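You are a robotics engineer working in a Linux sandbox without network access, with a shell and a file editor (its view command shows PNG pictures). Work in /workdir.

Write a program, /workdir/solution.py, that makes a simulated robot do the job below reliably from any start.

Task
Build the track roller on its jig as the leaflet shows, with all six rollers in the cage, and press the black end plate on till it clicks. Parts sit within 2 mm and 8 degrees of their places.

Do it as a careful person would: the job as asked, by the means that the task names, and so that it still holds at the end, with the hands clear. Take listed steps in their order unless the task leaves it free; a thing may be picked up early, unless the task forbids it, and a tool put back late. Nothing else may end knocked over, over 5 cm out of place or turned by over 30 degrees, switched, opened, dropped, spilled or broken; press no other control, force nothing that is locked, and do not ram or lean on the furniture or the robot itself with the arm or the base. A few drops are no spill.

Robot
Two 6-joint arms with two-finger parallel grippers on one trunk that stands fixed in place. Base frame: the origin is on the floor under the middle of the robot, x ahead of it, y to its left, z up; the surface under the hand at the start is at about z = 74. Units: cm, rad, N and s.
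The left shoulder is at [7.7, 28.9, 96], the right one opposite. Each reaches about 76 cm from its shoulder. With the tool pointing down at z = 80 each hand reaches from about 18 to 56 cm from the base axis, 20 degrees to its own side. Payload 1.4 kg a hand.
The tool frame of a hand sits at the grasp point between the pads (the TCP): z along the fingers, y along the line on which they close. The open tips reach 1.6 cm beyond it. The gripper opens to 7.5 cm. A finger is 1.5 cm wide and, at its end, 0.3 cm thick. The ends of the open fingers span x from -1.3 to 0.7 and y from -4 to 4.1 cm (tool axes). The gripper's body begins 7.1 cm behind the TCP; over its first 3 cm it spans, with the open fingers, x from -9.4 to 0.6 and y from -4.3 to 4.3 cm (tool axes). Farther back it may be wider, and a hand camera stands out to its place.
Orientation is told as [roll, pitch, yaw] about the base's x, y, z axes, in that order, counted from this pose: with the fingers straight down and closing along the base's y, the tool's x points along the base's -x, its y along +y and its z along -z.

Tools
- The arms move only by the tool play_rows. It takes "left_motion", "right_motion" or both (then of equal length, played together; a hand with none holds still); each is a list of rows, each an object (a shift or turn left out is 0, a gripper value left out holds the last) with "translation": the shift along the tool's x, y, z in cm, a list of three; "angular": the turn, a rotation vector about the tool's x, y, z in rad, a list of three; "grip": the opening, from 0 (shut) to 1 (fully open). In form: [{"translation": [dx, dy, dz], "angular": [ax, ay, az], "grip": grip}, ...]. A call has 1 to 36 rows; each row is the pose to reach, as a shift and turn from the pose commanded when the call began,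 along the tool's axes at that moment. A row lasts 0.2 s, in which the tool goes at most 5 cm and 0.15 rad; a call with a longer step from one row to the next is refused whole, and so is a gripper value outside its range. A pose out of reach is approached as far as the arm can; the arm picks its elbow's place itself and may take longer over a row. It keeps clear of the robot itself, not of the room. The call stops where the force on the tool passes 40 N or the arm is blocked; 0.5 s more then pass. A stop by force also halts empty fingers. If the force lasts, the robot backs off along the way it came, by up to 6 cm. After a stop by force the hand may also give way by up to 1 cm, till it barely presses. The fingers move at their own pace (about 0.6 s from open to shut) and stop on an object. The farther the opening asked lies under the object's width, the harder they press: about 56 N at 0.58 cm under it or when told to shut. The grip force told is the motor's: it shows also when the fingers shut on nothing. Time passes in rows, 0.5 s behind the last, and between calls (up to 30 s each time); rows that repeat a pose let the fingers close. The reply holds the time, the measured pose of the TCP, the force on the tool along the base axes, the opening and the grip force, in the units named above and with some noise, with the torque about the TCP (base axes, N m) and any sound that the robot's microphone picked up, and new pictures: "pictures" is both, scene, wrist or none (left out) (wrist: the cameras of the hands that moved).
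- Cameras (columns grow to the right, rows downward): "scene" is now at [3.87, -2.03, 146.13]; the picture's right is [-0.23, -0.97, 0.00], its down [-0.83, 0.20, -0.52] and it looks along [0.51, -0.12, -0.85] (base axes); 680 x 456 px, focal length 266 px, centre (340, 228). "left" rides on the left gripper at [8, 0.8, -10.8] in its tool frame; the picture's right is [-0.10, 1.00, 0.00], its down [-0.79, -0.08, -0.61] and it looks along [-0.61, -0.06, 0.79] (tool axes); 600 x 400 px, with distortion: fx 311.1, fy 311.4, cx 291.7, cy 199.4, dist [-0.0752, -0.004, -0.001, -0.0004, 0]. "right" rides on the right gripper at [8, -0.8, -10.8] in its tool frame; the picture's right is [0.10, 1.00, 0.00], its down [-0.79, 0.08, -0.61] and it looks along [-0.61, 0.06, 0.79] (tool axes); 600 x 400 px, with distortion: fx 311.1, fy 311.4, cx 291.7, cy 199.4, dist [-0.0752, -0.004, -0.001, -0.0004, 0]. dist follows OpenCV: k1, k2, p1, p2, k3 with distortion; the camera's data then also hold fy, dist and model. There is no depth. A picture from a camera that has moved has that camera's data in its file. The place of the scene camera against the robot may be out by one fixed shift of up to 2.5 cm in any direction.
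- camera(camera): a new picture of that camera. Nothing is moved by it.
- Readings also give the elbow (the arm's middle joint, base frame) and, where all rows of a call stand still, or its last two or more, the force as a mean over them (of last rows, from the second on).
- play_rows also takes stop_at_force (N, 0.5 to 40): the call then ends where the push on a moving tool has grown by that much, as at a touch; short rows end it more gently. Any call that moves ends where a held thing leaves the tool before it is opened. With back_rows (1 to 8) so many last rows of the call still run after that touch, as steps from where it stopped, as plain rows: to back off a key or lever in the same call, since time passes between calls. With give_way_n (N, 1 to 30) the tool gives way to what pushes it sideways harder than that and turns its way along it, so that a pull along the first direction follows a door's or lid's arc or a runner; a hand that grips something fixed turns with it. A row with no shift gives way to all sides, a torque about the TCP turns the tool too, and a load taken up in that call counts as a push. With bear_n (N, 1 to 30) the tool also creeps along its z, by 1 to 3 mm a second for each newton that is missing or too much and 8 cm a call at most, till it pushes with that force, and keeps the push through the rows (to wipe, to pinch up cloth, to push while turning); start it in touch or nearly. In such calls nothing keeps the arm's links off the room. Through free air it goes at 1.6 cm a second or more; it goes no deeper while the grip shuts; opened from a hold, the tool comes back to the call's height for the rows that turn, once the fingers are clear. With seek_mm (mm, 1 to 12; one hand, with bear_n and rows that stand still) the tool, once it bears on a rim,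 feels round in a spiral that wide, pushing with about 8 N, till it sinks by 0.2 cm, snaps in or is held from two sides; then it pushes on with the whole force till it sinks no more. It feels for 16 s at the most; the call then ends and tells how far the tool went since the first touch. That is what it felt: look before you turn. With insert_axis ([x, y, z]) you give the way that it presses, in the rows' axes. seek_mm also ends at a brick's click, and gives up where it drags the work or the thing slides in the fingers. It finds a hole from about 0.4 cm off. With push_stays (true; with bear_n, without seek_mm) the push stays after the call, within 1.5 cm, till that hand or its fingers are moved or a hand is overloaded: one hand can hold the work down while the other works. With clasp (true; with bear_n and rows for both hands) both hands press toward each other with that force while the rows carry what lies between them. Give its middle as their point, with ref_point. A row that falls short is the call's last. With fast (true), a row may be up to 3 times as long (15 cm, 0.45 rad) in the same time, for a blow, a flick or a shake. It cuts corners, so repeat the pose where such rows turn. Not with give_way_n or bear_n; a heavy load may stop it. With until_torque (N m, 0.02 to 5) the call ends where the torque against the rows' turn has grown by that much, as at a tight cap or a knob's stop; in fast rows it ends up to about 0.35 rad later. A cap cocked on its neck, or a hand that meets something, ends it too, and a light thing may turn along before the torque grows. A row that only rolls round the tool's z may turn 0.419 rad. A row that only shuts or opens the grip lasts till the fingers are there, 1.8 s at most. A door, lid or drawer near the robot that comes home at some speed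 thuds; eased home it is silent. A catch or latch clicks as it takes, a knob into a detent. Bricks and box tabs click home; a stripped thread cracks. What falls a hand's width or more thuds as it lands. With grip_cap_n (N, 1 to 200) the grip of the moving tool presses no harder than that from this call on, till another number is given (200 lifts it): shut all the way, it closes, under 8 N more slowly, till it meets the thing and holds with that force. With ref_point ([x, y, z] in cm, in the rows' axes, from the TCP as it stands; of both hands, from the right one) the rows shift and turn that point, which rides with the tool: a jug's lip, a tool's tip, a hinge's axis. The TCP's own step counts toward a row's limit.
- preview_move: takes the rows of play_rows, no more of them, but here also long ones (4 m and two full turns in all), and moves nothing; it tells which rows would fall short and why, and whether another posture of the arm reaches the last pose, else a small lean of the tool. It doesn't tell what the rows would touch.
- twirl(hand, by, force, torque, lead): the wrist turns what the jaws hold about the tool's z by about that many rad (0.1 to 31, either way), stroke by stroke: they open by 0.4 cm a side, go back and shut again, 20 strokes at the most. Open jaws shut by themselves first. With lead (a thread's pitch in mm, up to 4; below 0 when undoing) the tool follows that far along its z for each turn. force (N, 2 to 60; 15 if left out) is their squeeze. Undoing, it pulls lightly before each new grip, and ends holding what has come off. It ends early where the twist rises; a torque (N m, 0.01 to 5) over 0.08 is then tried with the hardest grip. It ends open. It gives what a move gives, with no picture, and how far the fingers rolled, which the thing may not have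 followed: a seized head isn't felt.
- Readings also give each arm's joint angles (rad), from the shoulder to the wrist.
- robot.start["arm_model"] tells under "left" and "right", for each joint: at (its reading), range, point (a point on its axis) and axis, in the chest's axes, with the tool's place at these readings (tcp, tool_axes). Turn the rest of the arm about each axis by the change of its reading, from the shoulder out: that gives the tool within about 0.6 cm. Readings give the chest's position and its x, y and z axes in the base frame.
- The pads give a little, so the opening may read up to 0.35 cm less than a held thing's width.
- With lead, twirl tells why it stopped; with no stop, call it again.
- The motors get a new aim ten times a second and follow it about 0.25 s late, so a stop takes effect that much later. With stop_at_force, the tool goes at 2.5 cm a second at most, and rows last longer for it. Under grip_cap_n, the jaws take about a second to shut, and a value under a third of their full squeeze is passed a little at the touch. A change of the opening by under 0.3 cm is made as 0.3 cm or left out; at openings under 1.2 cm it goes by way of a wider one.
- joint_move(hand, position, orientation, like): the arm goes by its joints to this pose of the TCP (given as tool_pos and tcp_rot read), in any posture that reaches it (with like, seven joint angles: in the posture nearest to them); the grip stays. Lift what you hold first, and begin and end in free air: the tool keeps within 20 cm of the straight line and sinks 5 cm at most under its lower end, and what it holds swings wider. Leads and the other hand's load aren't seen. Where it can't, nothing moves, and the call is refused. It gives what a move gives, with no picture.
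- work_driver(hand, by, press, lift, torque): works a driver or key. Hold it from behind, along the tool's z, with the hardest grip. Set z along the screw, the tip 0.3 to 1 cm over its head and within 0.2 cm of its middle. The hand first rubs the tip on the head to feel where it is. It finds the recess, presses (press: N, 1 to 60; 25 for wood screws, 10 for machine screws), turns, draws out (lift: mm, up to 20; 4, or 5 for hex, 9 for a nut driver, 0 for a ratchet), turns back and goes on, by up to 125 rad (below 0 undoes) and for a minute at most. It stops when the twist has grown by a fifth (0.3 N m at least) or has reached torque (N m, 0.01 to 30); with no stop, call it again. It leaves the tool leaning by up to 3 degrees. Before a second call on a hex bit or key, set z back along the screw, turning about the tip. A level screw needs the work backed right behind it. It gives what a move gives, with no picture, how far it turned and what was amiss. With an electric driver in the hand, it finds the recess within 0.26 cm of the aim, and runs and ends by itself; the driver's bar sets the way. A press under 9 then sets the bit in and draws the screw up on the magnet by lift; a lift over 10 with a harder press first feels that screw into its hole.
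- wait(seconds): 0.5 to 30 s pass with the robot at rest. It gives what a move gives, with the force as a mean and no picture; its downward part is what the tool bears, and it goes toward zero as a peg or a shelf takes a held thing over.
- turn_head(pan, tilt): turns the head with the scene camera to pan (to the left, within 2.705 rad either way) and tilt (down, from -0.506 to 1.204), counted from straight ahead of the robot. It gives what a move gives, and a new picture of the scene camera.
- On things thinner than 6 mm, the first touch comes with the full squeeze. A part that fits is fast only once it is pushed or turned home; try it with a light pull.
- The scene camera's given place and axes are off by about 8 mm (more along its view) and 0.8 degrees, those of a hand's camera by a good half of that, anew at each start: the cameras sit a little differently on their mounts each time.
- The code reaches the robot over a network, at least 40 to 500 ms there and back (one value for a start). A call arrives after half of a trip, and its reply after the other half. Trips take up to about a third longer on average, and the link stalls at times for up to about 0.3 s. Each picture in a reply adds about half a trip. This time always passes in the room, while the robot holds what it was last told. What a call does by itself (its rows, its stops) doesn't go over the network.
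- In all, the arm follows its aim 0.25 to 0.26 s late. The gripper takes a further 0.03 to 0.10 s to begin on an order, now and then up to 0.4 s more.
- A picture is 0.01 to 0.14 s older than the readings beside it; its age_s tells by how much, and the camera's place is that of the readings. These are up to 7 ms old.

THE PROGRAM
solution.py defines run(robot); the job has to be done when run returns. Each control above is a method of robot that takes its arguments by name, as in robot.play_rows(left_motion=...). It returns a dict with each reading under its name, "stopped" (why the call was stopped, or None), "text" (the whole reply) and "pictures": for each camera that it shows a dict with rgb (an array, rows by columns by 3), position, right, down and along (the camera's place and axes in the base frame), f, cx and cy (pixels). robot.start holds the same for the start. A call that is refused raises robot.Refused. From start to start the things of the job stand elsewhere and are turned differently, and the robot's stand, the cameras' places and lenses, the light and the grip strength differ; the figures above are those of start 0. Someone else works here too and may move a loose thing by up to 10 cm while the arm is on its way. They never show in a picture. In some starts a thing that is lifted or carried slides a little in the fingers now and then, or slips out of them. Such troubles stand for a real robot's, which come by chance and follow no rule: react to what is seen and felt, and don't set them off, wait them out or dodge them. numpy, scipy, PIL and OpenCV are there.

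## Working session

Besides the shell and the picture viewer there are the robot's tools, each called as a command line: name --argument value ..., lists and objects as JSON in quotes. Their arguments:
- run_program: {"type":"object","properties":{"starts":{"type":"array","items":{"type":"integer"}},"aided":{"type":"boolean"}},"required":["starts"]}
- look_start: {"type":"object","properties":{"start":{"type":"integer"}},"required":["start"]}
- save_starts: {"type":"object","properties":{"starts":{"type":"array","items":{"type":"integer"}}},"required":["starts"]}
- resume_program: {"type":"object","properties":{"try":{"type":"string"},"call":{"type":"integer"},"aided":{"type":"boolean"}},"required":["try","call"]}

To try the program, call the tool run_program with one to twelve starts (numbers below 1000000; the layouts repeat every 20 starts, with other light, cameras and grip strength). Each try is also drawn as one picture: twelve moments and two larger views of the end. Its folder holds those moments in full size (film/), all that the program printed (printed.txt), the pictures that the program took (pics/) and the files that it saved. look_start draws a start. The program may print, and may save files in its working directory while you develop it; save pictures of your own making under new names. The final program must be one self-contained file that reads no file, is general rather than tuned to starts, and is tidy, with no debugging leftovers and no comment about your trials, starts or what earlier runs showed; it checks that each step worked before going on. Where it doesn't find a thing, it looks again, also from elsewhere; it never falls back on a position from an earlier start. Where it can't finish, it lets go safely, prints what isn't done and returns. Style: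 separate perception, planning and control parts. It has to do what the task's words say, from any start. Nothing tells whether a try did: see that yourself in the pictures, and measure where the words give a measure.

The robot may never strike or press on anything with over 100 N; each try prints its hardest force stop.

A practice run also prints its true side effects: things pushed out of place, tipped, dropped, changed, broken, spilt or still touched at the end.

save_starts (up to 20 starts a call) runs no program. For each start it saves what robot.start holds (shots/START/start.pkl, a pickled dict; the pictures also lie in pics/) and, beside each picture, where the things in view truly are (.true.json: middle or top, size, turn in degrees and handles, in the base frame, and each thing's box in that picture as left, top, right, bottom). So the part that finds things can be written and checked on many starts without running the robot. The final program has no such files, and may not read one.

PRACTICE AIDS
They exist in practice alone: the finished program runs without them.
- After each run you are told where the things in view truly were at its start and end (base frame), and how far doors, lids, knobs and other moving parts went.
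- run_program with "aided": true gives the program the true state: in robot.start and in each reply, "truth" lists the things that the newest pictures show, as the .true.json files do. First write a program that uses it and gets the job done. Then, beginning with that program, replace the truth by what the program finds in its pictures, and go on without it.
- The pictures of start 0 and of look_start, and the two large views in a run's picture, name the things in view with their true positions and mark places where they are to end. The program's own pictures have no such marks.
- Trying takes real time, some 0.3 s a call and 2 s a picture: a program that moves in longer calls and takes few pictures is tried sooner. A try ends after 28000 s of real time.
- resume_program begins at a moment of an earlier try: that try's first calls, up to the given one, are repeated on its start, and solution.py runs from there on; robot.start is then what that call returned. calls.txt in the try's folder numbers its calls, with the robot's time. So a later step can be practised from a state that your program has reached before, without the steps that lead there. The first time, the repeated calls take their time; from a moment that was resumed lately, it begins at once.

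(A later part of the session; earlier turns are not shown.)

View /workdir/m0.png

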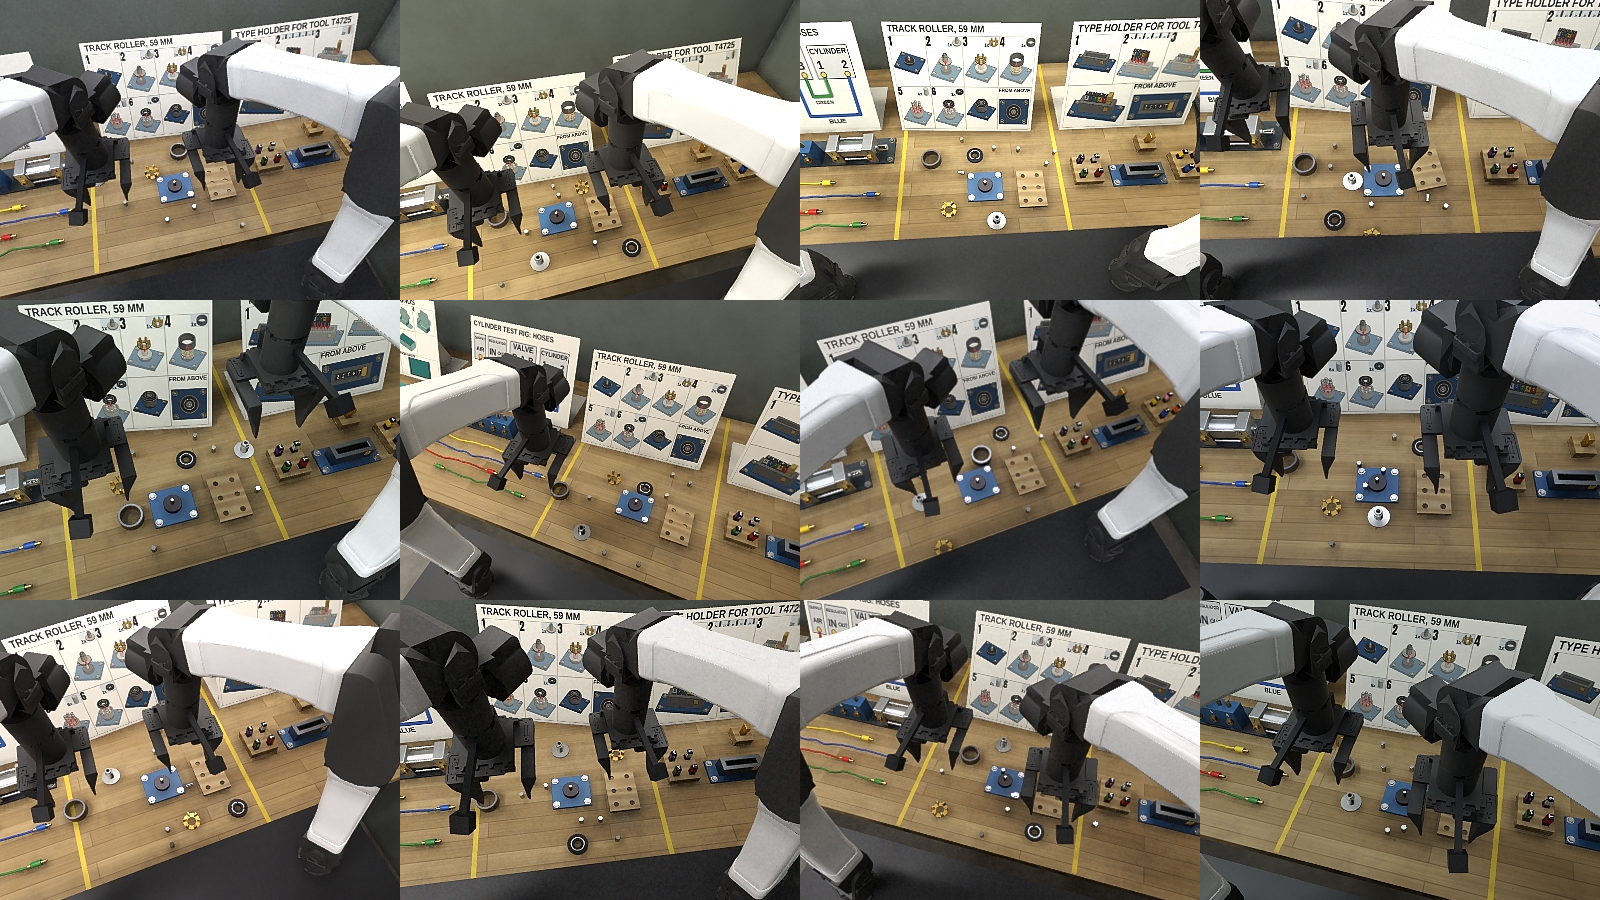

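View /workdir/m1.png

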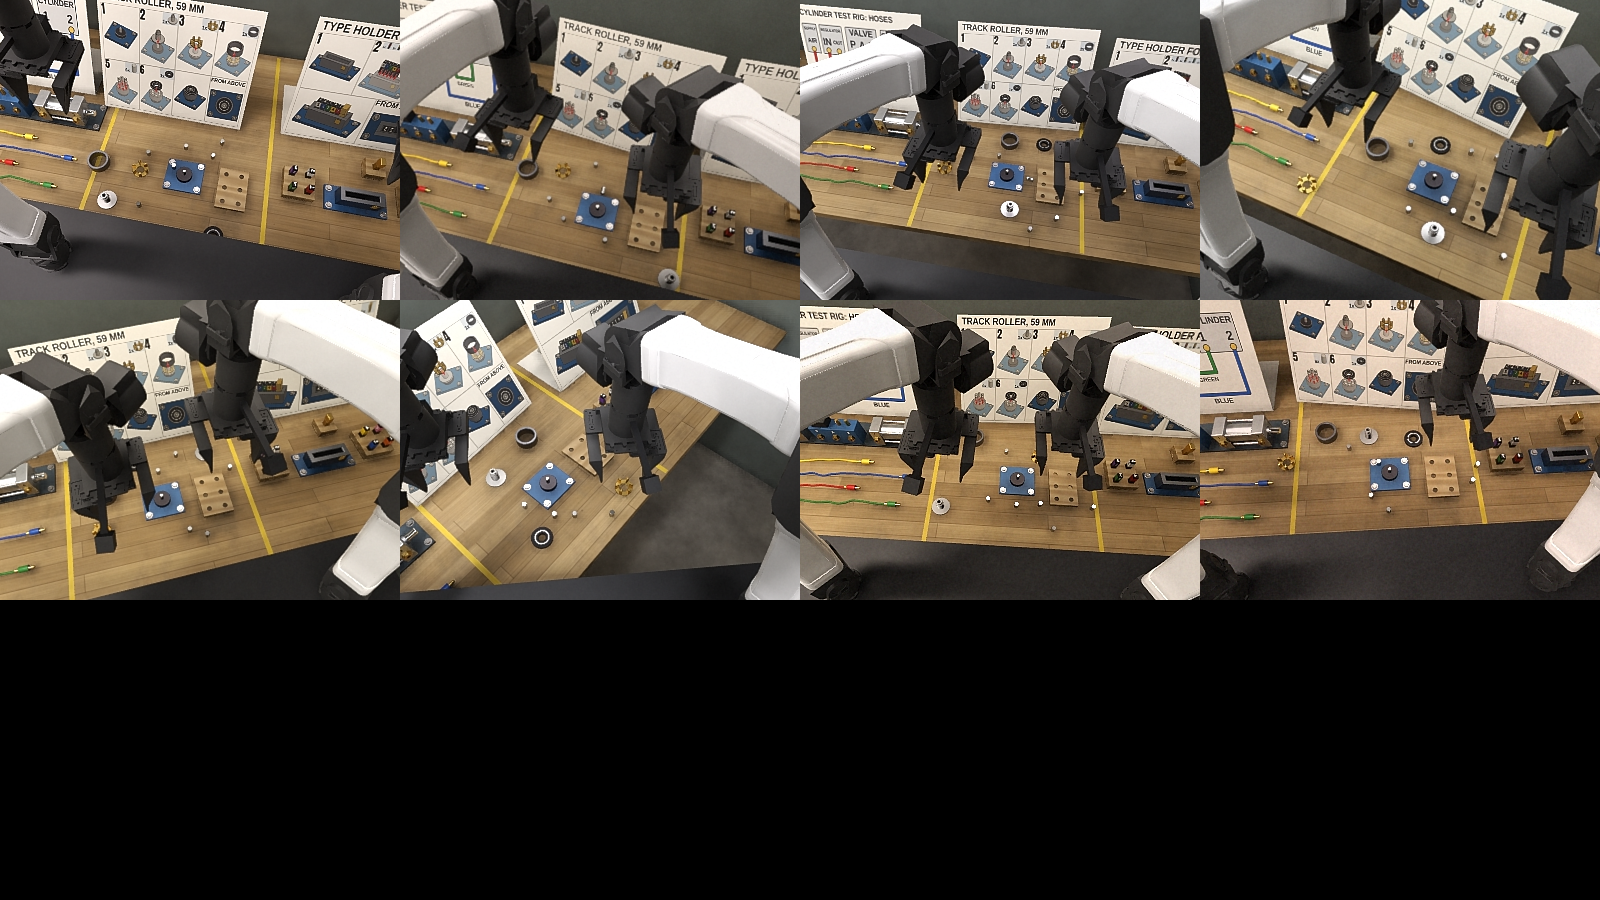

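```bash
cd /workdir; cat > base.py <<'E'
import numpy as np, cv2, pickle
from scipy.spatial.transform import Rotation as Rot
np.set_printoptions(precision=3,suppress=True,linewidth=160)
R0=np.diag([-1.,1,-1])
def rot(r=0,p=0,y=0): return Rot.from_euler('xyz',[r,p,y]).as_matrix()@R0
class Arm:
    def __init__(s,robot,side):
        s.r=robot; s.side=side; s.read(robot.start); s.cp=s.p.copy(); s.cR=s.R.copy(); s.grip=1.0
    def read(s,d):
        s.d=d; s.p=np.array(d[s.side+'_tool_pos'],float); s.R=rot(*d[s.side+'_tcp_rot']); s.w=d[s.side+'_width']; s.F=np.array(d[s.side+'_contact_force']); s.q=np.array(d[s.side+'_joint angles'])
    def rows(s,p,R,grip=None,step=3.,astep=0.12,hold=1):
        dp=s.cR.T@(np.array(p,float)-s.cp); rv=Rot.from_matrix(s.cR.T@R).as_rotvec()
        n=max(1,int(np.ceil(max(np.linalg.norm(dp)/step,np.linalg.norm(rv)/astep))))
        g=s.grip if grip is None else grip
        return [dict(translation=list(map(float,dp*min(1,i/n))),angular=list(map(float,rv*min(1,i/n))),grip=g) for i in range(1,n+1+hold)]
    def go(s,p,R=None,grip=None,pic=False,step=3.,astep=0.12,hold=1,**kw):
        R=s.cR if R is None else R
        rows=s.rows(p,R,grip,step,astep,hold)
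        d=s.r.play_rows(**{s.side+'_motion':rows},**({'pictures':'wrist'} if pic else {}),**kw)
        s.cp=np.array(p,float); s.cR=R
        if grip is not None: s.grip=grip
        s.read(d)
        print(s.side,'t',d['t'],'cmd',s.cp,'err',s.p-s.cp,'rerr',np.degrees(Rot.from_matrix(s.R@s.cR.T).as_rotvec()),'F',s.F,'w',s.w,d['stopped'] or '')
        return d
E
cat > e1.py <<'E'
def run(robot):
    print(robot.start.keys())
    print([m for m in dir(robot) if not m.startswith('_')])
    T={}
    for t in robot.start['truth']: print(t)
    A=Arm(robot,'right')
    d=A.go(A.cp); print(d['text'])
    d=A.go([36,-5,100],rot(0,-0.5,0),pic=True); print(d['text'])
    d=A.go([43,5,100],rot(0,-0.5,0),pic=True)
    d=A.go([46,-10,100],rot(0,-0.5,0),pic=True)
    d=A.go([43,5,90],rot(0,-0.5,0),pic=True)
    d=A.go([43,-10,90],rot(0,-0.5,0),pic=True)
    d=A.go([33,-2,82],rot(0,0,0),pic=True)
    d=A.go([33,-2,78.5],rot(0,0,0),pic=True)
    d=A.go([33,-2,82],rot(0,0,0))
    d=A.go([45,1.2,82],rot(0,0,0))
    d=A.go([45,1.2,78],rot(0,0,0),pic=True)
    d=A.go([45,1.2,82],rot(0,0,0))
    d=A.go([27,9,82],rot(0,0,0))
    d=A.go([27,9,78.5],rot(0,0,0),pic=True)
    d=A.go([27,9,84],rot(0,0,0))
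    d=A.go([23,-4,84],rot(0,0,0))
    d=A.go([24,-4,79],rot(0,0,0),pic=True)
    d=A.go([24,-4,84],rot(0,0,0))
    d=A.go([43.6,14.6,84],rot(0,0,0.5))
    d=A.go([43.6,14.6,79],rot(0,0,0.5),pic=True)
    d=A.go([43.6,14.6,86],rot(0,0,0.5),grip=0,hold=4,pic=True)
    d=A.go([43.6,14.6,86],rot(0,0,0.5),grip=0.16,hold=4,pic=True)
E
cat base.py e1.py > solution.py
```

```text
(no output)
```

run_program --starts '[2]' --aided true

```text
start 2: the program ran to its end; ended at 40 s after 22 calls; force stops 0; side effects: none; picture: runs/003_start2/film.png
truly, at the start (base frame, cm): flanged inner race middle [23.1, -4.2, 75.8], turned 9.0 degrees; brass cage middle [27.1, 9.2, 74.9], turned 0.0 degrees; steel tyre middle [43.6, 14.6, 75.2], turned -7.0 degrees; bearing roller middle [50.3, 5.2, 75.0], turned -9.0 degrees; bearing roller middle [46.6, -4.9, 75.0], turned 47.0 degrees; bearing roller middle [45.8, -12.5, 75.0], turned 32.0 degrees; bearing roller middle [38.8, 5.4, 74.6], turned -12.0 degrees; bearing roller middle [40.1, -20.6, 75.0], turned 65.0 degrees; bearing roller middle [44.1, -23.7, 75.0], turned 18.0 degrees; black end plate middle [44.7, 1.2, 74.4], turned -108.0 degrees; red hose plug middle [28.4, 46.9, 74.7], turned -180.0 degrees; red steel type middle [34.9, -34.7, 77.0], turned 0.0 degrees; yellow hose plug middle [37.4, 44.9, 74.7], turned -180.0 degrees; blue steel type middle [34.9, -61.3, 77.0], turned 0.0 degrees; green hose plug middle [23.9, 33.9, 74.7], turned -180.0 degrees; white steel type middle [39.7, -34.7, 77.0], turned -180.0 degrees
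truly, at the end (base frame, cm): flanged inner race middle [23.1, -4.2, 75.8], turned 9.0 degrees; brass cage middle [27.1, 9.2, 74.9], turned 0.0 degrees; steel tyre middle [43.6, 14.6, 75.2], turned -7.0 degrees; bearing roller middle [50.3, 5.2, 75.0], turned -9.0 degrees; bearing roller middle [46.6, -4.9, 75.0], turned 47.0 degrees; bearing roller middle [45.8, -12.5, 75.0], turned 32.0 degrees; bearing roller middle [38.8, 5.4, 74.6], turned -12.0 degrees; black end plate middle [44.7, 1.2, 74.4], turned -108.0 degrees; roller block middle [32.3, -15.0, 74.6], turned -90.0 degrees; blue hose plug middle [32.9, 31.4, 74.7], turned -180.0 degrees; red hose plug middle [28.4, 46.9, 74.7], turned -180.0 degrees; leaflet middle [63.9, 3.0, 87.3], turned -94.0 degrees; yellow hose plug middle [37.4, 44.9, 74.7], turned -180.0 degrees; green hose plug middle [23.9, 33.9, 74.7], turned -180.0 degrees; green steel type middle [34.9, -30.3, 77.0], turned -90.0 degrees; purple steel type middle [39.7, -30.3, 77.0], turned -90.0 degrees
_joint angles: [0.766, 0.22, 0.0, 1.517, 1.049, 1.895, 0.688]
right_elbow: [11.61, -24.58, 121.8]
right joints allow a turn about the tool's z of: [1.222, -2.793]
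chest position: [0.01, 0.01, 95.99]
chest axes: [[1.0, 0.0, 0.0], [0.0, 1.0, 0.0], [0.0, 0.0, 1.0]]
head pan, tilt: [-0.059, 1.143]
right t 7.0 cmd [ 43.   5. 100.] err [0.24 0.05 0.6 ] rerr [ 1.202 -0.745  0.667] F [-1.1 -1.8 -0.8] w 7.5 
right t 9.2 cmd [ 46. -10. 100.] err [ 0.22 -0.04 -0.83] rerr [-0.954  0.98  -1.201] F [2.4 2.5 0.2] w 7.5 
right t 11.6 cmd [43.  5. 90.] err [-0.87 -0.42  0.22] rerr [-0.518  1.025  1.105] F [-2.  -2.4 -0.3] w 7.5 
right t 13.6 cmd [ 43. -10.  90.] err [ 0.03 -0.16 -0.5 ] rerr [-0.954  0.808 -1.203] F [1.5 1.4 0.8] w 7.5 
right t 15.9 cmd [33. -2. 82.] err [ 0.22 -0.45  0.21] rerr [-0.224 -1.09   0.513] F [-2.  -3.1 -0.2] w 7.5 
right t 17.3 cmd [33.  -2.  78.5] err [0.68 0.04 1.06] rerr [ 0.119 -1.317  0.402] F [-0.4  0.8  1.4] w 7.5 
right t 18.7 cmd [33. -2. 82.] err [-0.27 -0.81 -1.57] rerr [-2.009  1.081  0.42 ] F [-0.1  0.1 -0.9] w 7.5 
right t 20.4 cmd [45.   1.2 82. ] err [0.09 0.61 0.38] rerr [ 1.408 -3.048 -0.879] F [-1.2 -1.3 -0.6] w 7.5 
right t 21.7 cmd [45.   1.2 78. ] err [-1.56 -0.59 -1.5 ] rerr [-1.714  1.381 -0.38 ] F [2.9 2.6 0.2] w 7.5 
right t 23.3 cmd [45.   1.2 82. ] err [-1.28 -0.42 -1.5 ] rerr [-1.2    0.806 -0.393] F [-1.2  0.3 -1.3] w 7.5 
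right t 25.6 cmd [27.  9. 82.] err [-0.8  -0.69 -1.07] rerr [-1.611  0.73   1.099] F [ 1.4  2.3 -0.3] w 7.5 
right t 26.9 cmd [27.   9.  78.5] err [-0.38  0.    0.98] rerr [ 0.809 -0.91   0.923] F [-0.5  0.9  1. ] w 7.5 
right t 28.4 cmd [27.  9. 84.] err [-1.   -0.86 -1.43] rerr [-1.436  0.504  0.923] F [ 0.8  0.2 -0.5] w 7.5 
right t 30.3 cmd [23. -4. 84.] err [-0.91 -0.35 -0.37] rerr [-1.2    0.523 -0.739] F [ 0.7  1.7 -0.4] w 7.5 
right t 31.6 cmd [24. -4. 79.] err [-0.6  -0.09  0.75] rerr [ 0.226 -0.632 -0.629] F [0.9 0.5 1.3] w 7.5 
right t 33.0 cmd [24. -4. 84.] err [-0.94 -0.54 -0.78] rerr [-0.801  0.175 -0.514] F [-0.8 -0.2 -0.1] w 7.5 
right t 35.1 cmd [43.6 14.6 84. ] err [-6.87 -5.56  0.64] rerr [  2.641  -2.36  -10.612] F [-1.4 -0.9 -0.1] w 7.5 
right t 36.5 cmd [43.6 14.6 79. ] err [-7.94 -6.83 -0.83] rerr [ -1.261   0.451 -10.133] F [ 1.8  2.7 -0.1] w 7.5 
right t 37.9 cmd [43.6 14.6 86. ] err [-7.2  -6.05 -0.3 ] rerr [  2.031  -1.93  -10.115] F [-0.3 -0.8  0.1] w 0.0 
right t 39.7 cmd [43.6 14.6 86. ] err [-7.57 -6.5  -0.23] rerr [  0.919  -1.101 -10.136] F [ 0.5 -0.5  0.3] w 1.2
```

```bash
cd /workdir; ls runs/003_start2 runs/003_start2/pics; grep -v "^{'name" runs/003_start2/printed.txt | head -60; cat runs/003_start2/calls.txt | head -5
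cat > mont.py <<'E'
import sys
from PIL import Image
def mont(files,out,cols=2,crop=None,scale=1.):
    ims=[Image.open(f).convert('RGB') if isinstance(f,str) else Image.fromarray(f) for f in files]
    if crop: ims=[i.crop(crop) for i in ims]
    ims=[i.resize((int(i.width*scale),int(i.height*scale)),Image.LANCZOS) for i in ims]
    w=max(i.width for i in ims);h=max(i.height for i in ims)
    W=Image.new('RGB',(w*cols,h*((len(ims)+cols-1)//cols)))
    for k,i in enumerate(ims): W.paste(i,(w*(k%cols),h*(k//cols)))
    W.save(out)
E
python3 -c "
from mont import *
import glob
f=sorted(glob.glob('runs/003_start2/pics/*right.png'));print(f)
mont(f[1:7],'a.png',2,scale=1.3); mont(f[7:],'b.png',2,scale=1.3)"
```

```text
runs/003_start2:
calls.txt
film
film.png
pics
printed.txt
solution.py

runs/003_start2/pics:
000_left.json
000_left.png
000_right.json
000_right.png
000_scene.json
000_scene.png
002_right.json
002_right.png
003_right.json
003_right.png
005_right.json
005_right.png
006_right.json
006_right.png
007_right.json
007_right.png
009_right.json
009_right.png
010_right.json
010_right.png
014_right.json
014_right.png
018_right.json
018_right.png
021_right.json
021_right.png
025_right.json
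025_right.png
026_right.json
026_right.png
028_right.json
028_right.png
dict_keys(['stopped', 'text', 't', 'left_tool_pos', 'left_tcp_rot', 'left_contact_force', 'left_wrist_torque', 'left_width', 'left_grasp_force', 'left_joint angles', 'left_elbow', 'right_tool_pos', 'right_tcp_rot', 'right_contact_force', 'right_wrist_torque', 'right_width', 'right_grasp_force', 'right_joint angles', 'right_elbow', 'chest position', 'chest axes', 'head pan, tilt', 'truth', 'pictures', 'arm_model'])
['Refused', 'start']
right t 1.1 cmd [ 25.13 -47.45 101.07] err [ 0.   -0.01 -0.01] rerr [0. 0. 0.] F [ 0.7 -0.2 -0.4] w 7.5 
t: 1.1
left_tool_pos: [27.51, 44.82, 102.02]
left_tcp_rot: [0.005, 0.0, 0.012]
left_contact_force: [0.1, -0.1, -0.6]
left_mean force: [0.08, 0.07, -0.36]
left_wrist_torque: [0.0, 0.0, 0.0]
left_width: 7.5
left_grasp_force: 0.1
left_joint angles: [-0.518, 0.11, 0.0, 1.55, 1.48, 1.576, -0.506]
left_elbow: [10.21, 32.39, 122.2]
right_tool_pos: [25.13, -47.46, 101.06]
right_tcp_rot: [-0.009, 0.002, -0.016]
right_contact_force: [0.7, -0.2, -0.4]
right_mean force: [0.18, -0.16, 0.03]
right_wrist_torque: [-0.02, 0.01, 0.01]
right_width: 7.5
right_grasp_force: 0.1
right_joint angles: [-0.635, 0.082, 0.0, 1.618, 1.438, 1.578, -0.62]
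right_elbow: [9.4, -32.5, 122.29]
right joints allow a turn about the tool's z of: [2.793, -1.396]
chest position: [0.01, 0.01, 95.99]
chest axes: [[1.0, 0.0, 0.0], [0.0, 1.0, 0.0], [0.0, 0.0, 1.0]]
head pan, tilt: [-0.059, 1.143]
right t 5.0 cmd [ 36.  -5. 100.] err [-0.67 -0.49 -0.1 ] rerr [-0.57   1.312  0.907] F [-0.5 -1.5 -0.1] w 7.5 
t: 5.0
left_tool_pos: [27.51, 44.82, 102.02]
left_tcp_rot: [0.005, 0.0, 0.012]
left_contact_force: [-0.3, 0.4, 0.3]
left_wrist_torque: [0.01, 0.02, 0.0]
left_width: 7.5
left_grasp_force: 0.0
left_joint angles: [-0.518, 0.11, 0.0, 1.55, 1.48, 1.576, -0.506]
left_elbow: [10.21, 32.39, 122.2]
right_tool_pos: [35.33, -5.49, 99.9]
right_tcp_rot: [-0.011, -0.477, 0.021]
right_contact_force: [-0.5, -1.5, -0.1]
right_wrist_torque: [-0.01, 0.03, 0.0]
right_width: 7.5
right_grasp_force: 0.1
right_joint angles: [0.766, 0.22, 0.0, 1.517, 1.049, 1.895, 0.688]
right_elbow: [11.61, -24.58, 121.8]
right joints allow a turn about the tool's z of: [1.222, -2.793]
chest position: [0.01, 0.01, 95.99]
chest axes: [[1.0, 0.0, 0.0], [0.0, 1.0, 0.0], [0.0, 0.0, 1.0]]
head pan, tilt: [-0.059, 1.143]
right t 7.0 cmd [ 43.   5. 100.] err [0.24 0.05 0.6 ] rerr [ 1.202 -0.745  0.667] F [-1.1 -1.8 -0.8] w 7.5 
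right t 9.2 cmd [ 46. -10. 100.] err [ 0.22 -0.04 -0.83] rerr [-0.954  0.98  -1.201] F [2.4 2.5 0.2] w 7.5 
right t 11.6 cmd [43.  5. 90.] err [-0.87 -0.42  0.22] rerr [-0.518  1.025  1.105] F [-2.  -2.4 -0.3] w 7.5 
right t 13.6 cmd [ 43. -10.  90.] err [ 0.03 -0.16 -0.5 ] rerr [-0.954  0.808 -1.203] F [1.5 1.4 0.8] w 7.5 
right t 15.9 cmd [33. -2. 82.] err [ 0.22 -0.45  0.21] rerr [-0.224 -1.09   0.513] F [-2.  -3.1 -0.2] w 7.5 
right t 17.3 cmd [33.  -2.  78.5] err [0.68 0.04 1.06] rerr [ 0.119 -1.317  0.402] F [-0.4  0.8  1.4] w 7.5 
right t 18.7 cmd [33. -2. 82.] err [-0.27 -0.81 -1.57] rerr [-2.009  1.081  0.42 ] F [-0.1  0.1 -0.9] w 7.5 
right t 20.4 cmd [45.   1.2 82. ] err [0.09 0.61 0.38] rerr [ 1.408 -3.048 -0.879] F [-1.2 -1.3 -0.6] w 7.5 
right t 21.7 cmd [45.   1.2 78. ] err [-1.56 -0.59 -1.5 ] rerr [-1.714  1.381 -0.38 ] F [2.9 2.6 0.2] w 7.5 
right t 23.3 cmd [45.   1.2 82. ] err [-1.28 -0.42 -1.5 ] rerr [-1.2    0.806 -0.393] F [-1.2  0.3 -1.3] w 7.5 
right t 25.6 cmd [27.  9. 82.] err [-0.8  -0.69 -1.07] rerr [-1.611  0.73   1.099] F [ 1.4  2.3 -0.3] w 7.5 
right t 26.9 cmd [27.   9.  78.5] err [-0.38  0.    0.98] rerr [ 0.809 -0.91   0.923] F [-0.5  0.9  1. ] w 7.5 
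1 1.1 s play_rows
2 5.0 s play_rows
3 7.0 s play_rows
4 9.2 s play_rows
5 11.6 s play_rows
['runs/003_start2/pics/000_right.png', 'runs/003_start2/pics/002_right.png', 'runs/003_start2/pics/003_right.png', 'runs/003_start2/pics/005_right.png', 'runs/003_start2/pics/006_right.png', 'runs/003_start2/pics/007_right.png', 'runs/003_start2/pics/009_right.png', 'runs/003_start2/pics/010_right.png', 'runs/003_start2/pics/014_right.png', 'runs/003_start2/pics/018_right.png', 'runs/003_start2/pics/021_right.png', 'runs/003_start2/pics/025_right.png', 'runs/003_start2/pics/026_right.png', 'runs/003_start2/pics/028_right.png']
```

View /workdir/a.png

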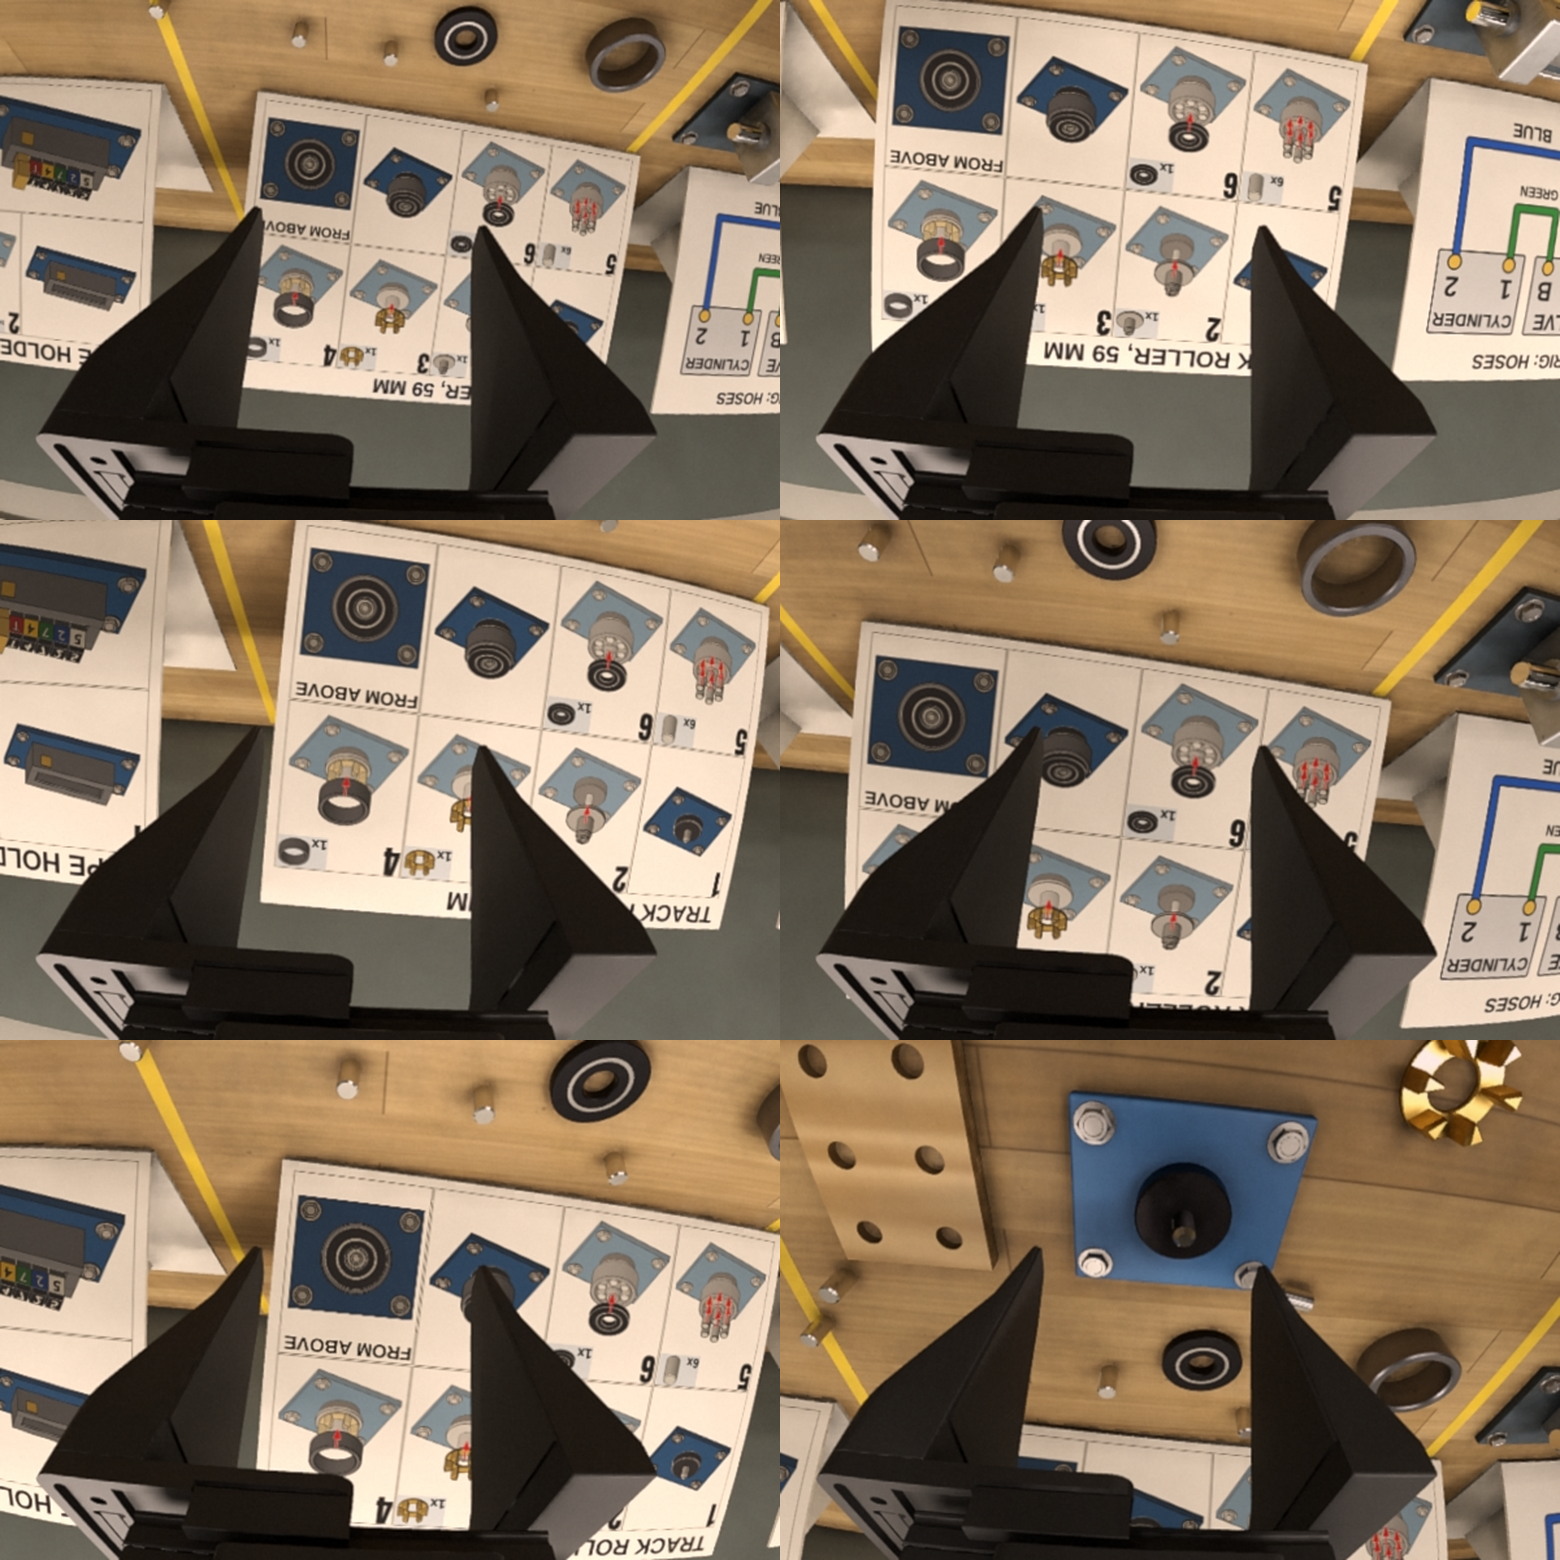

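```bash
cd /workdir; python3 -c "
from mont import *
import numpy as np
P='runs/003_start2/pics/%03d_right.png'
def c(n,cx,cy,r=75,s=3.3):
    return np.array(Image.open(P%n).convert('RGB').crop((cx-r,cy-r,cx+r,cy+r)).resize((int(2*r*s),)*2,Image.LANCZOS))
mont([c(10,300,170),c(14,300,200),c(18,300,180),c(21,300,200),c(26,300,200),c(28,300,200)],'b.png',3)
a=Image.open(P%5).rotate(180).crop((0,30,400,400)).resize((1000,925),Image.LANCZOS);a.save('a.png')
mont([P%n for n in (10,14,18,21,26,28)],'c.png',3,scale=0.8)"
```

```text
(no output)
```

View /workdir/c.png

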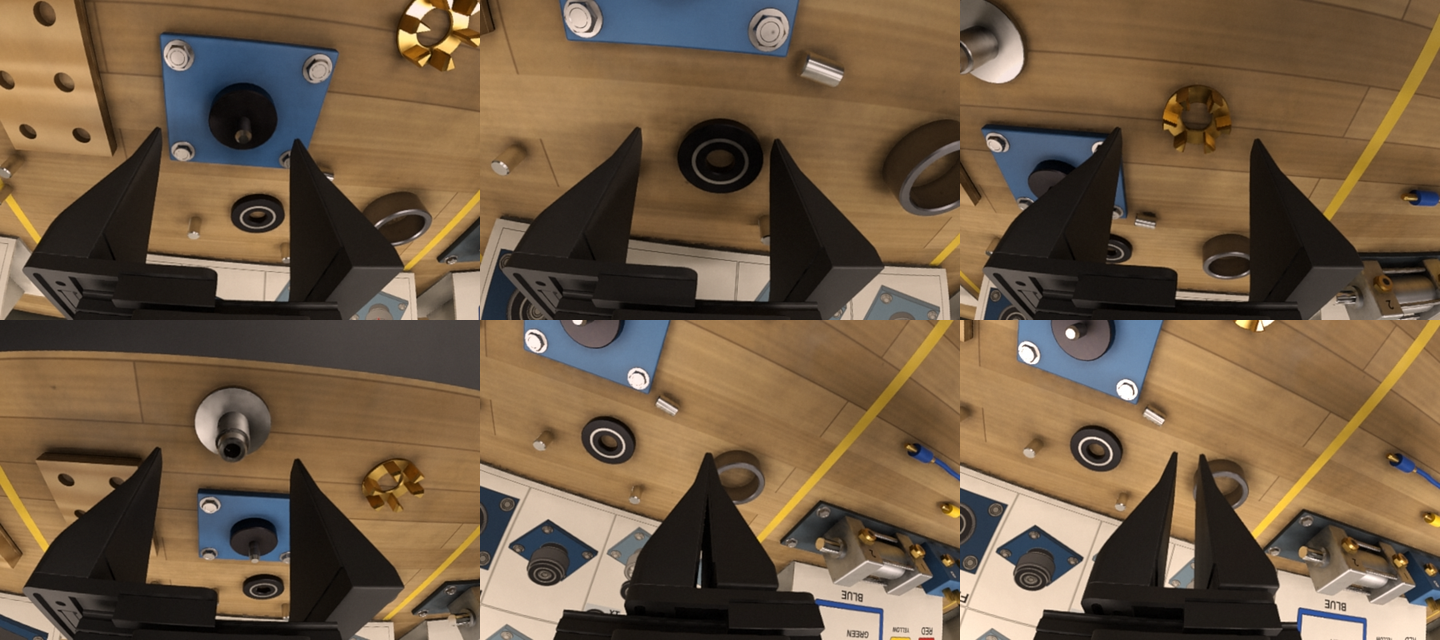

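View /workdir/a.png

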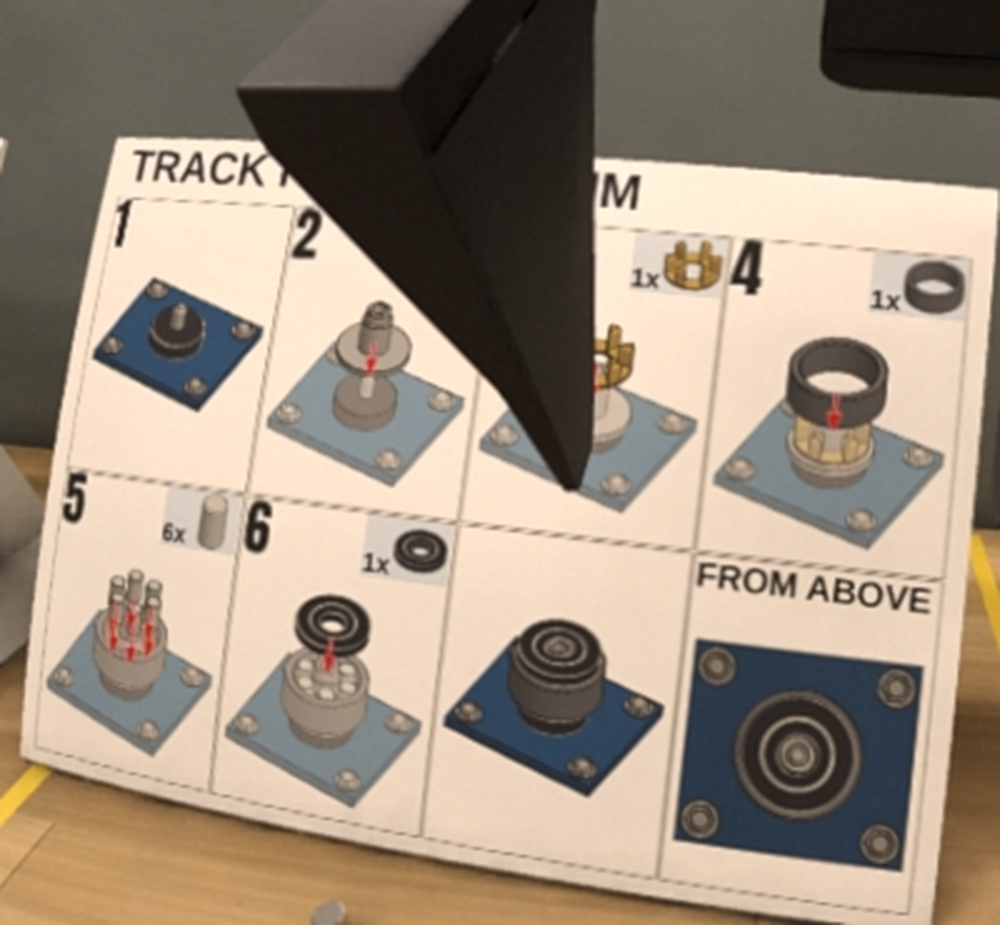

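```bash
cd /workdir; ls runs/003_start2/film; python3 -c "
from PIL import Image
import glob
for f in sorted(glob.glob('runs/003_start2/film/*'))+['runs/003_start2/film.png']: print(f,Image.open(f).size)"; grep "^{'name" runs/003_start2/printed.txt | head -4
```

```text
00_0s.png
01_7s.png
02_7s.png
03_14s.png
04_19s.png
05_19s.png
06_26s.png
07_26s.png
08_32s.png
09_38s.png
10_38s.png
11_40s.png
runs/003_start2/film/00_0s.png (640, 400)
runs/003_start2/film/01_7s.png (640, 400)
runs/003_start2/film/02_7s.png (640, 400)
runs/003_start2/film/03_14s.png (640, 400)
runs/003_start2/film/04_19s.png (640, 400)
runs/003_start2/film/05_19s.png (640, 400)
runs/003_start2/film/06_26s.png (640, 400)
runs/003_start2/film/07_26s.png (640, 400)
runs/003_start2/film/08_32s.png (640, 400)
runs/003_start2/film/09_38s.png (640, 400)
runs/003_start2/film/10_38s.png (640, 400)
runs/003_start2/film/11_40s.png (640, 400)
runs/003_start2/film.png (1280, 1000)
{'name': 'flanged inner race', 'centre': [23.1, -4.2, 75.8], 'size': [5.2, 5.2, 3.7], 'yaw': 9.0, 'tilt': 0, 'foot_top_z': [74.0, 77.7]}
{'name': 'brass cage', 'centre': [27.1, 9.2, 74.9], 'size': [4.5, 4.5, 1.8], 'yaw': 0.0, 'tilt': 0, 'foot_top_z': [74.0, 75.8]}
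{'name': 'steel tyre', 'centre': [43.6, 14.6, 75.2], 'size': [5.9, 5.9, 2.4], 'yaw': -7.0, 'tilt': 0, 'foot_top_z': [74.0, 76.3]}
{'name': 'bearing roller', 'centre': [50.3, 5.2, 75.0], 'size': [1.2, 1.2, 2.0], 'yaw': -9.0, 'tilt': 0, 'foot_top_z': [74.0, 76.0]}
```

View /workdir/runs/003_start2/film.png

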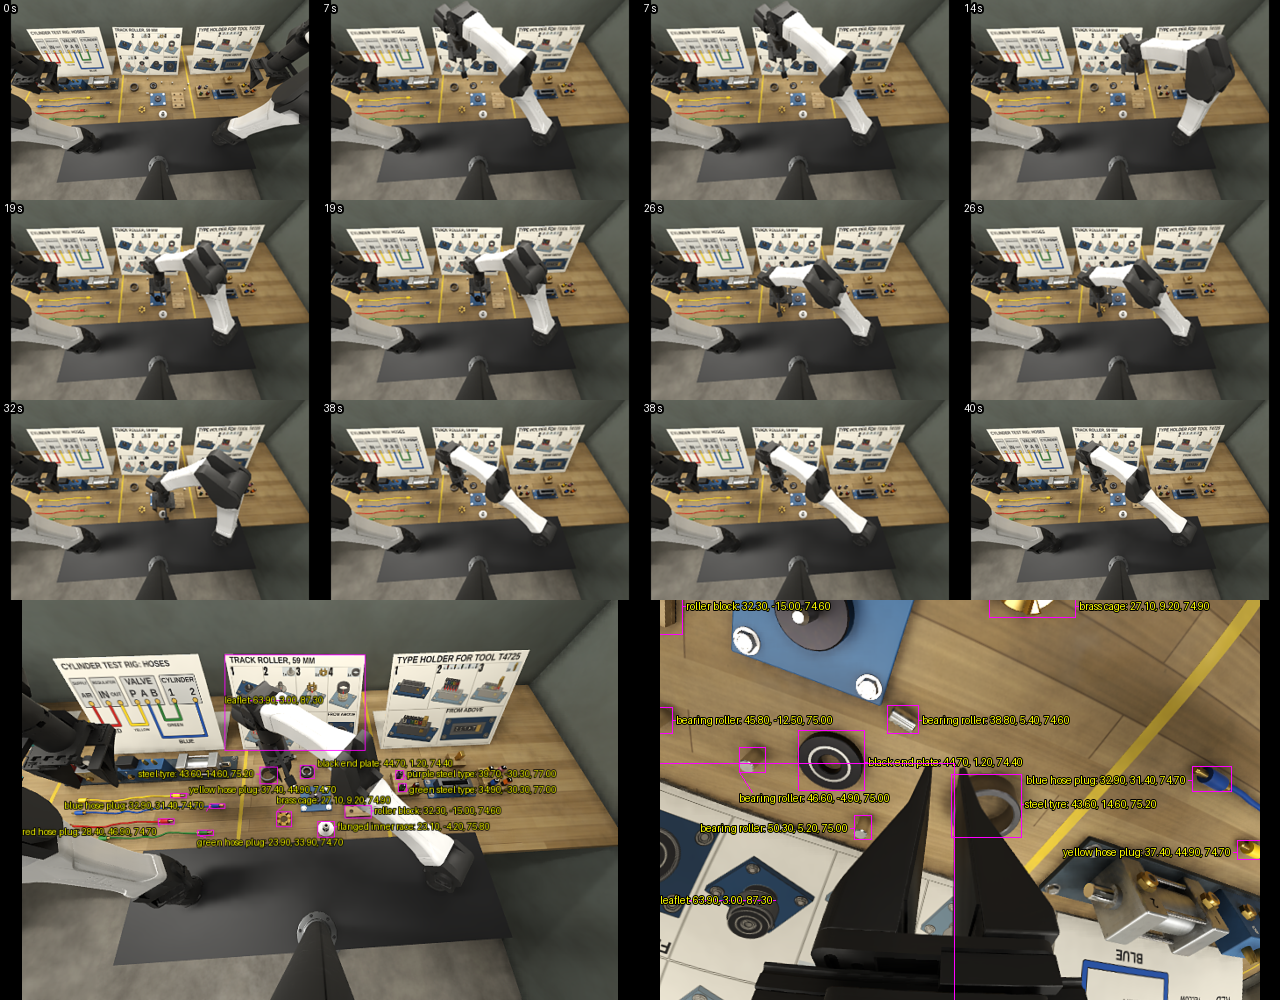

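```bash
cd /workdir; cat > base.py <<'E'
import numpy as np, cv2, pickle
from scipy.spatial.transform import Rotation as Rot
np.set_printoptions(precision=3,suppress=True,linewidth=160)
R0=np.diag([-1.,1,-1])
def rot(r=0,p=0,y=0): return Rot.from_euler('xyz',[r,p,y]).as_matrix()@R0
def rz(a): return Rot.from_euler('z',a).as_matrix()
def ex(v): return cv2.Rodrigues(np.asarray(v,float))[0]
def lg(R): return Rot.from_matrix(R).as_rotvec()
J6=[0,1,3,4,5,6]
class Kin:
    def __init__(s,start,side):
        m=start['arm_model'][side]; c=np.array(start['chest position'],float)
        s.q0=np.array(m['at'])[J6]; s.pt=np.array(m['point'])[J6]+c; a=np.array(m['axis'])[J6]; s.ax=a/np.linalg.norm(a,axis=1)[:,None]
        s.p0=np.array(m['tcp'])+c; U,_,V=np.linalg.svd(np.array(m['tool_axes']).T); s.R0=U@V; s.rng=np.array(m['range'])[J6]
    def fk(s,q,jac=False):
        R=np.eye(3);t=np.zeros(3);P=[];A=[]
        for i in range(6):
            P.append(R@s.pt[i]+t);A.append(R@s.ax[i])
            r=ex(s.ax[i]*(q[i]-s.q0[i])); t=t+R@(s.pt[i]-r@s.pt[i]); R=R@r
        p=R@s.p0+t
        if jac:
            A=np.array(A);P=np.array(P)
            return p,R@s.R0,np.vstack([np.cross(A,p-P).T,A.T])
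        return p,R@s.R0
    def ik(s,p,R,q):
        q=np.array(q,float)
        for i in range(40):
            a,B,J=s.fk(q,True); e=np.r_[p-a,lg(R@B.T)]
            if np.abs(e).max()<1e-6: break
            d=np.linalg.solve(J,e); q+=d*min(1,0.3/np.abs(d).max())
        return q
class Log:
    def __init__(s,robot): s.r=robot; s.start=robot.start; s.log=[('start',{},robot.start)]; s.Refused=robot.Refused; s.tag=None
    def __getattr__(s,n):
        def f(**kw):
            d=getattr(s.r,n)(**kw); d['tag']=s.tag; s.log.append((n,kw,d)); return d
        return f
    def save(s): pickle.dump(s.log,open('log.pkl','wb'))
class Arm:
    def __init__(s,robot,side):
        s.r=robot; s.side=side; s.k=Kin(robot.start,side); s.read(robot.start); s.cp=s.p.copy(); s.cR=s.R.copy(); s.grip=1.0; s.cq=s.k.ik(s.cp,s.cR,s.q)
    def read(s,d):
        s.d=d; s.p=np.array(d[s.side+'_tool_pos'],float); s.R=rot(*d[s.side+'_tcp_rot']); s.w=d[s.side+'_width']; s.F=np.array(d[s.side+'_contact_force']); s.q=np.array(d[s.side+'_joint angles'])[J6]
    def play(s,poses,grip=None,pic=False,**kw):
        if grip is not None: s.grip=grip
        rows=[dict(translation=list(map(float,s.cR.T@(p-s.cp))),angular=list(map(float,lg(s.cR.T@R))),grip=s.grip) for p,R in poses]
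        d=s.r.play_rows(**{s.side+'_motion':rows},**({'pictures':'wrist'} if pic else {}),**kw)
        s.cp,s.cR=poses[-1]; s.cq=s.k.ik(s.cp,s.cR,s.cq); d['cq']=s.cq.copy(); d['side']=s.side
        s.read(d); return d
    def go(s,p,R=None,grip=None,pic=False,step=3.,astep=0.12,hold=1,**kw):
        R=s.cR if R is None else R; p=np.array(p,float); rv=lg(s.cR.T@R)
        n=max(1,int(np.ceil(max(np.linalg.norm(p-s.cp)/step,np.linalg.norm(rv)/astep))))
        return s.play([(s.cp+(p-s.cp)*min(1,i/n),s.cR@ex(rv*min(1,i/n))) for i in range(1,n+1+hold)],grip,pic,**kw)
    def goq(s,qs,**kw): return s.play([s.k.fk(q) for q in qs],**kw)
def tool(yaw,tilt): return rz(yaw)@rot(0,-tilt,0)
E
cat > e2.py <<'E'
def run(robot):
    r=Log(robot)
    A=Arm(r,'right')
    A.go([33,-5,88],tool(0.6,0.1))
    q0=A.cq.copy()
    r.tag='sweep'
    for x in list(np.arange(0,0.05,0.004))+list(np.arange(0.05,-0.05,-0.004))+list(np.arange(-0.05,0.03,0.004))+list(np.arange(0.03,0.045,0.001)):
        A.goq([q0+x]*2)
    r.tag='wait'
    for i in range(3):
        d=r.wait(seconds=3); d['cq']=A.cq.copy()
    r.tag='steps'
    for x in [-0.03,0.03,-0.03,0.03,-0.025,0.025,-0.02,0.02,-0.015,0.015,-0.01,0.01,0]:
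        A.goq([A.cq*0.5+0.5*(q0+x),q0+x,q0+x])
    r.tag='dither'
    for k in range(4):
        A.goq([q0+0.02*i*(-1)**k for i in (1,2,3,3)])
        A.goq([q0+0.03*(-1)**k*(1-i/30)*(-1)**(i//2) for i in range(31)])
    r.save()
E
cat base.py e2.py > solution.py
```

```text
(no output)
```

run_program --starts '[2]'

```text
start 2: the program crashed; ended at 116 s after 92 calls; force stops 0; side effects: none; picture: runs/004_start2/film.png
truly, at the start (base frame, cm): flanged inner race middle [23.1, -4.2, 75.8], turned 9.0 degrees; brass cage middle [27.1, 9.2, 74.9], turned 0.0 degrees; steel tyre middle [43.6, 14.6, 75.2], turned -7.0 degrees; bearing roller middle [50.3, 5.2, 75.0], turned -9.0 degrees; bearing roller middle [46.6, -4.9, 75.0], turned 47.0 degrees; bearing roller middle [45.8, -12.5, 75.0], turned 32.0 degrees; bearing roller middle [38.8, 5.4, 74.6], turned -12.0 degrees; bearing roller middle [40.1, -20.6, 75.0], turned 65.0 degrees; bearing roller middle [44.1, -23.7, 75.0], turned 18.0 degrees; black end plate middle [44.7, 1.2, 74.4], turned -108.0 degrees; red hose plug middle [28.4, 46.9, 74.7], turned -180.0 degrees; red steel type middle [34.9, -34.7, 77.0], turned 0.0 degrees; yellow hose plug middle [37.4, 44.9, 74.7], turned -180.0 degrees; blue steel type middle [34.9, -61.3, 77.0], turned 0.0 degrees; green hose plug middle [23.9, 33.9, 74.7], turned -180.0 degrees; white steel type middle [39.7, -34.7, 77.0], turned -180.0 degrees
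truly, at the end (base frame, cm): flanged inner race middle [23.1, -4.2, 75.8], turned 9.0 degrees; brass cage middle [27.1, 9.2, 74.9], turned 0.0 degrees; steel tyre middle [43.6, 14.6, 75.2], turned -7.0 degrees; bearing roller middle [50.3, 5.2, 75.0], turned -9.0 degrees; bearing roller middle [46.6, -4.9, 75.0], turned 47.0 degrees; bearing roller middle [45.8, -12.5, 75.0], turned 32.0 degrees; bearing roller middle [38.8, 5.4, 74.6], turned -12.0 degrees; bearing roller middle [40.1, -20.6, 75.0], turned 65.0 degrees; bearing roller middle [44.1, -23.7, 75.0], turned 18.0 degrees; black end plate middle [44.7, 1.2, 74.4], turned -108.0 degrees; roller block middle [32.3, -15.0, 74.6], turned -90.0 degrees; green steel type middle [34.9, -30.3, 77.0], turned -90.0 degrees; purple steel type middle [39.7, -30.3, 77.0], turned -90.0 degrees; red hose plug middle [28.4, 46.9, 74.7], turned -180.0 degrees; type block middle [37.3, -32.5, 75.1], turned -90.0 degrees; yellow hose plug middle [37.4, 44.9, 74.7], turned -180.0 degrees
Traceback (most recent call last):
  File "solution.py", line 73, in run
    A.goq([q0+0.03*(-1)**k*(1-i/30)*(-1)**(i//2) for i in range(31)])
    ~~~~~^^^^^^^^^^^^^^^^^^^^^^^^^^^^^^^^^^^^^^^^^^^^^^^^^^^^^^^^^^^^
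  File "solution.py", line 54, in goq
    def goq(s,qs,**kw): return s.play([s.k.fk(q) for q in qs],**kw)
                               ~~~~~~^^^^^^^^^^^^^^^^^^^^^^^^^^^^^^
  File "solution.py", line 47, in play
    d=s.r.play_rows(**{s.side+'_motion':rows},**({'pictures':'wrist'} if pic else {}),**kw)
  File "solution.py", line 36, in f
    d=getattr(s.r,n)(**kw); d['tag']=s.tag; s.log.append((n,kw,d)); return d
Refused: row 3 steps farther than a row can; nothing moved
```

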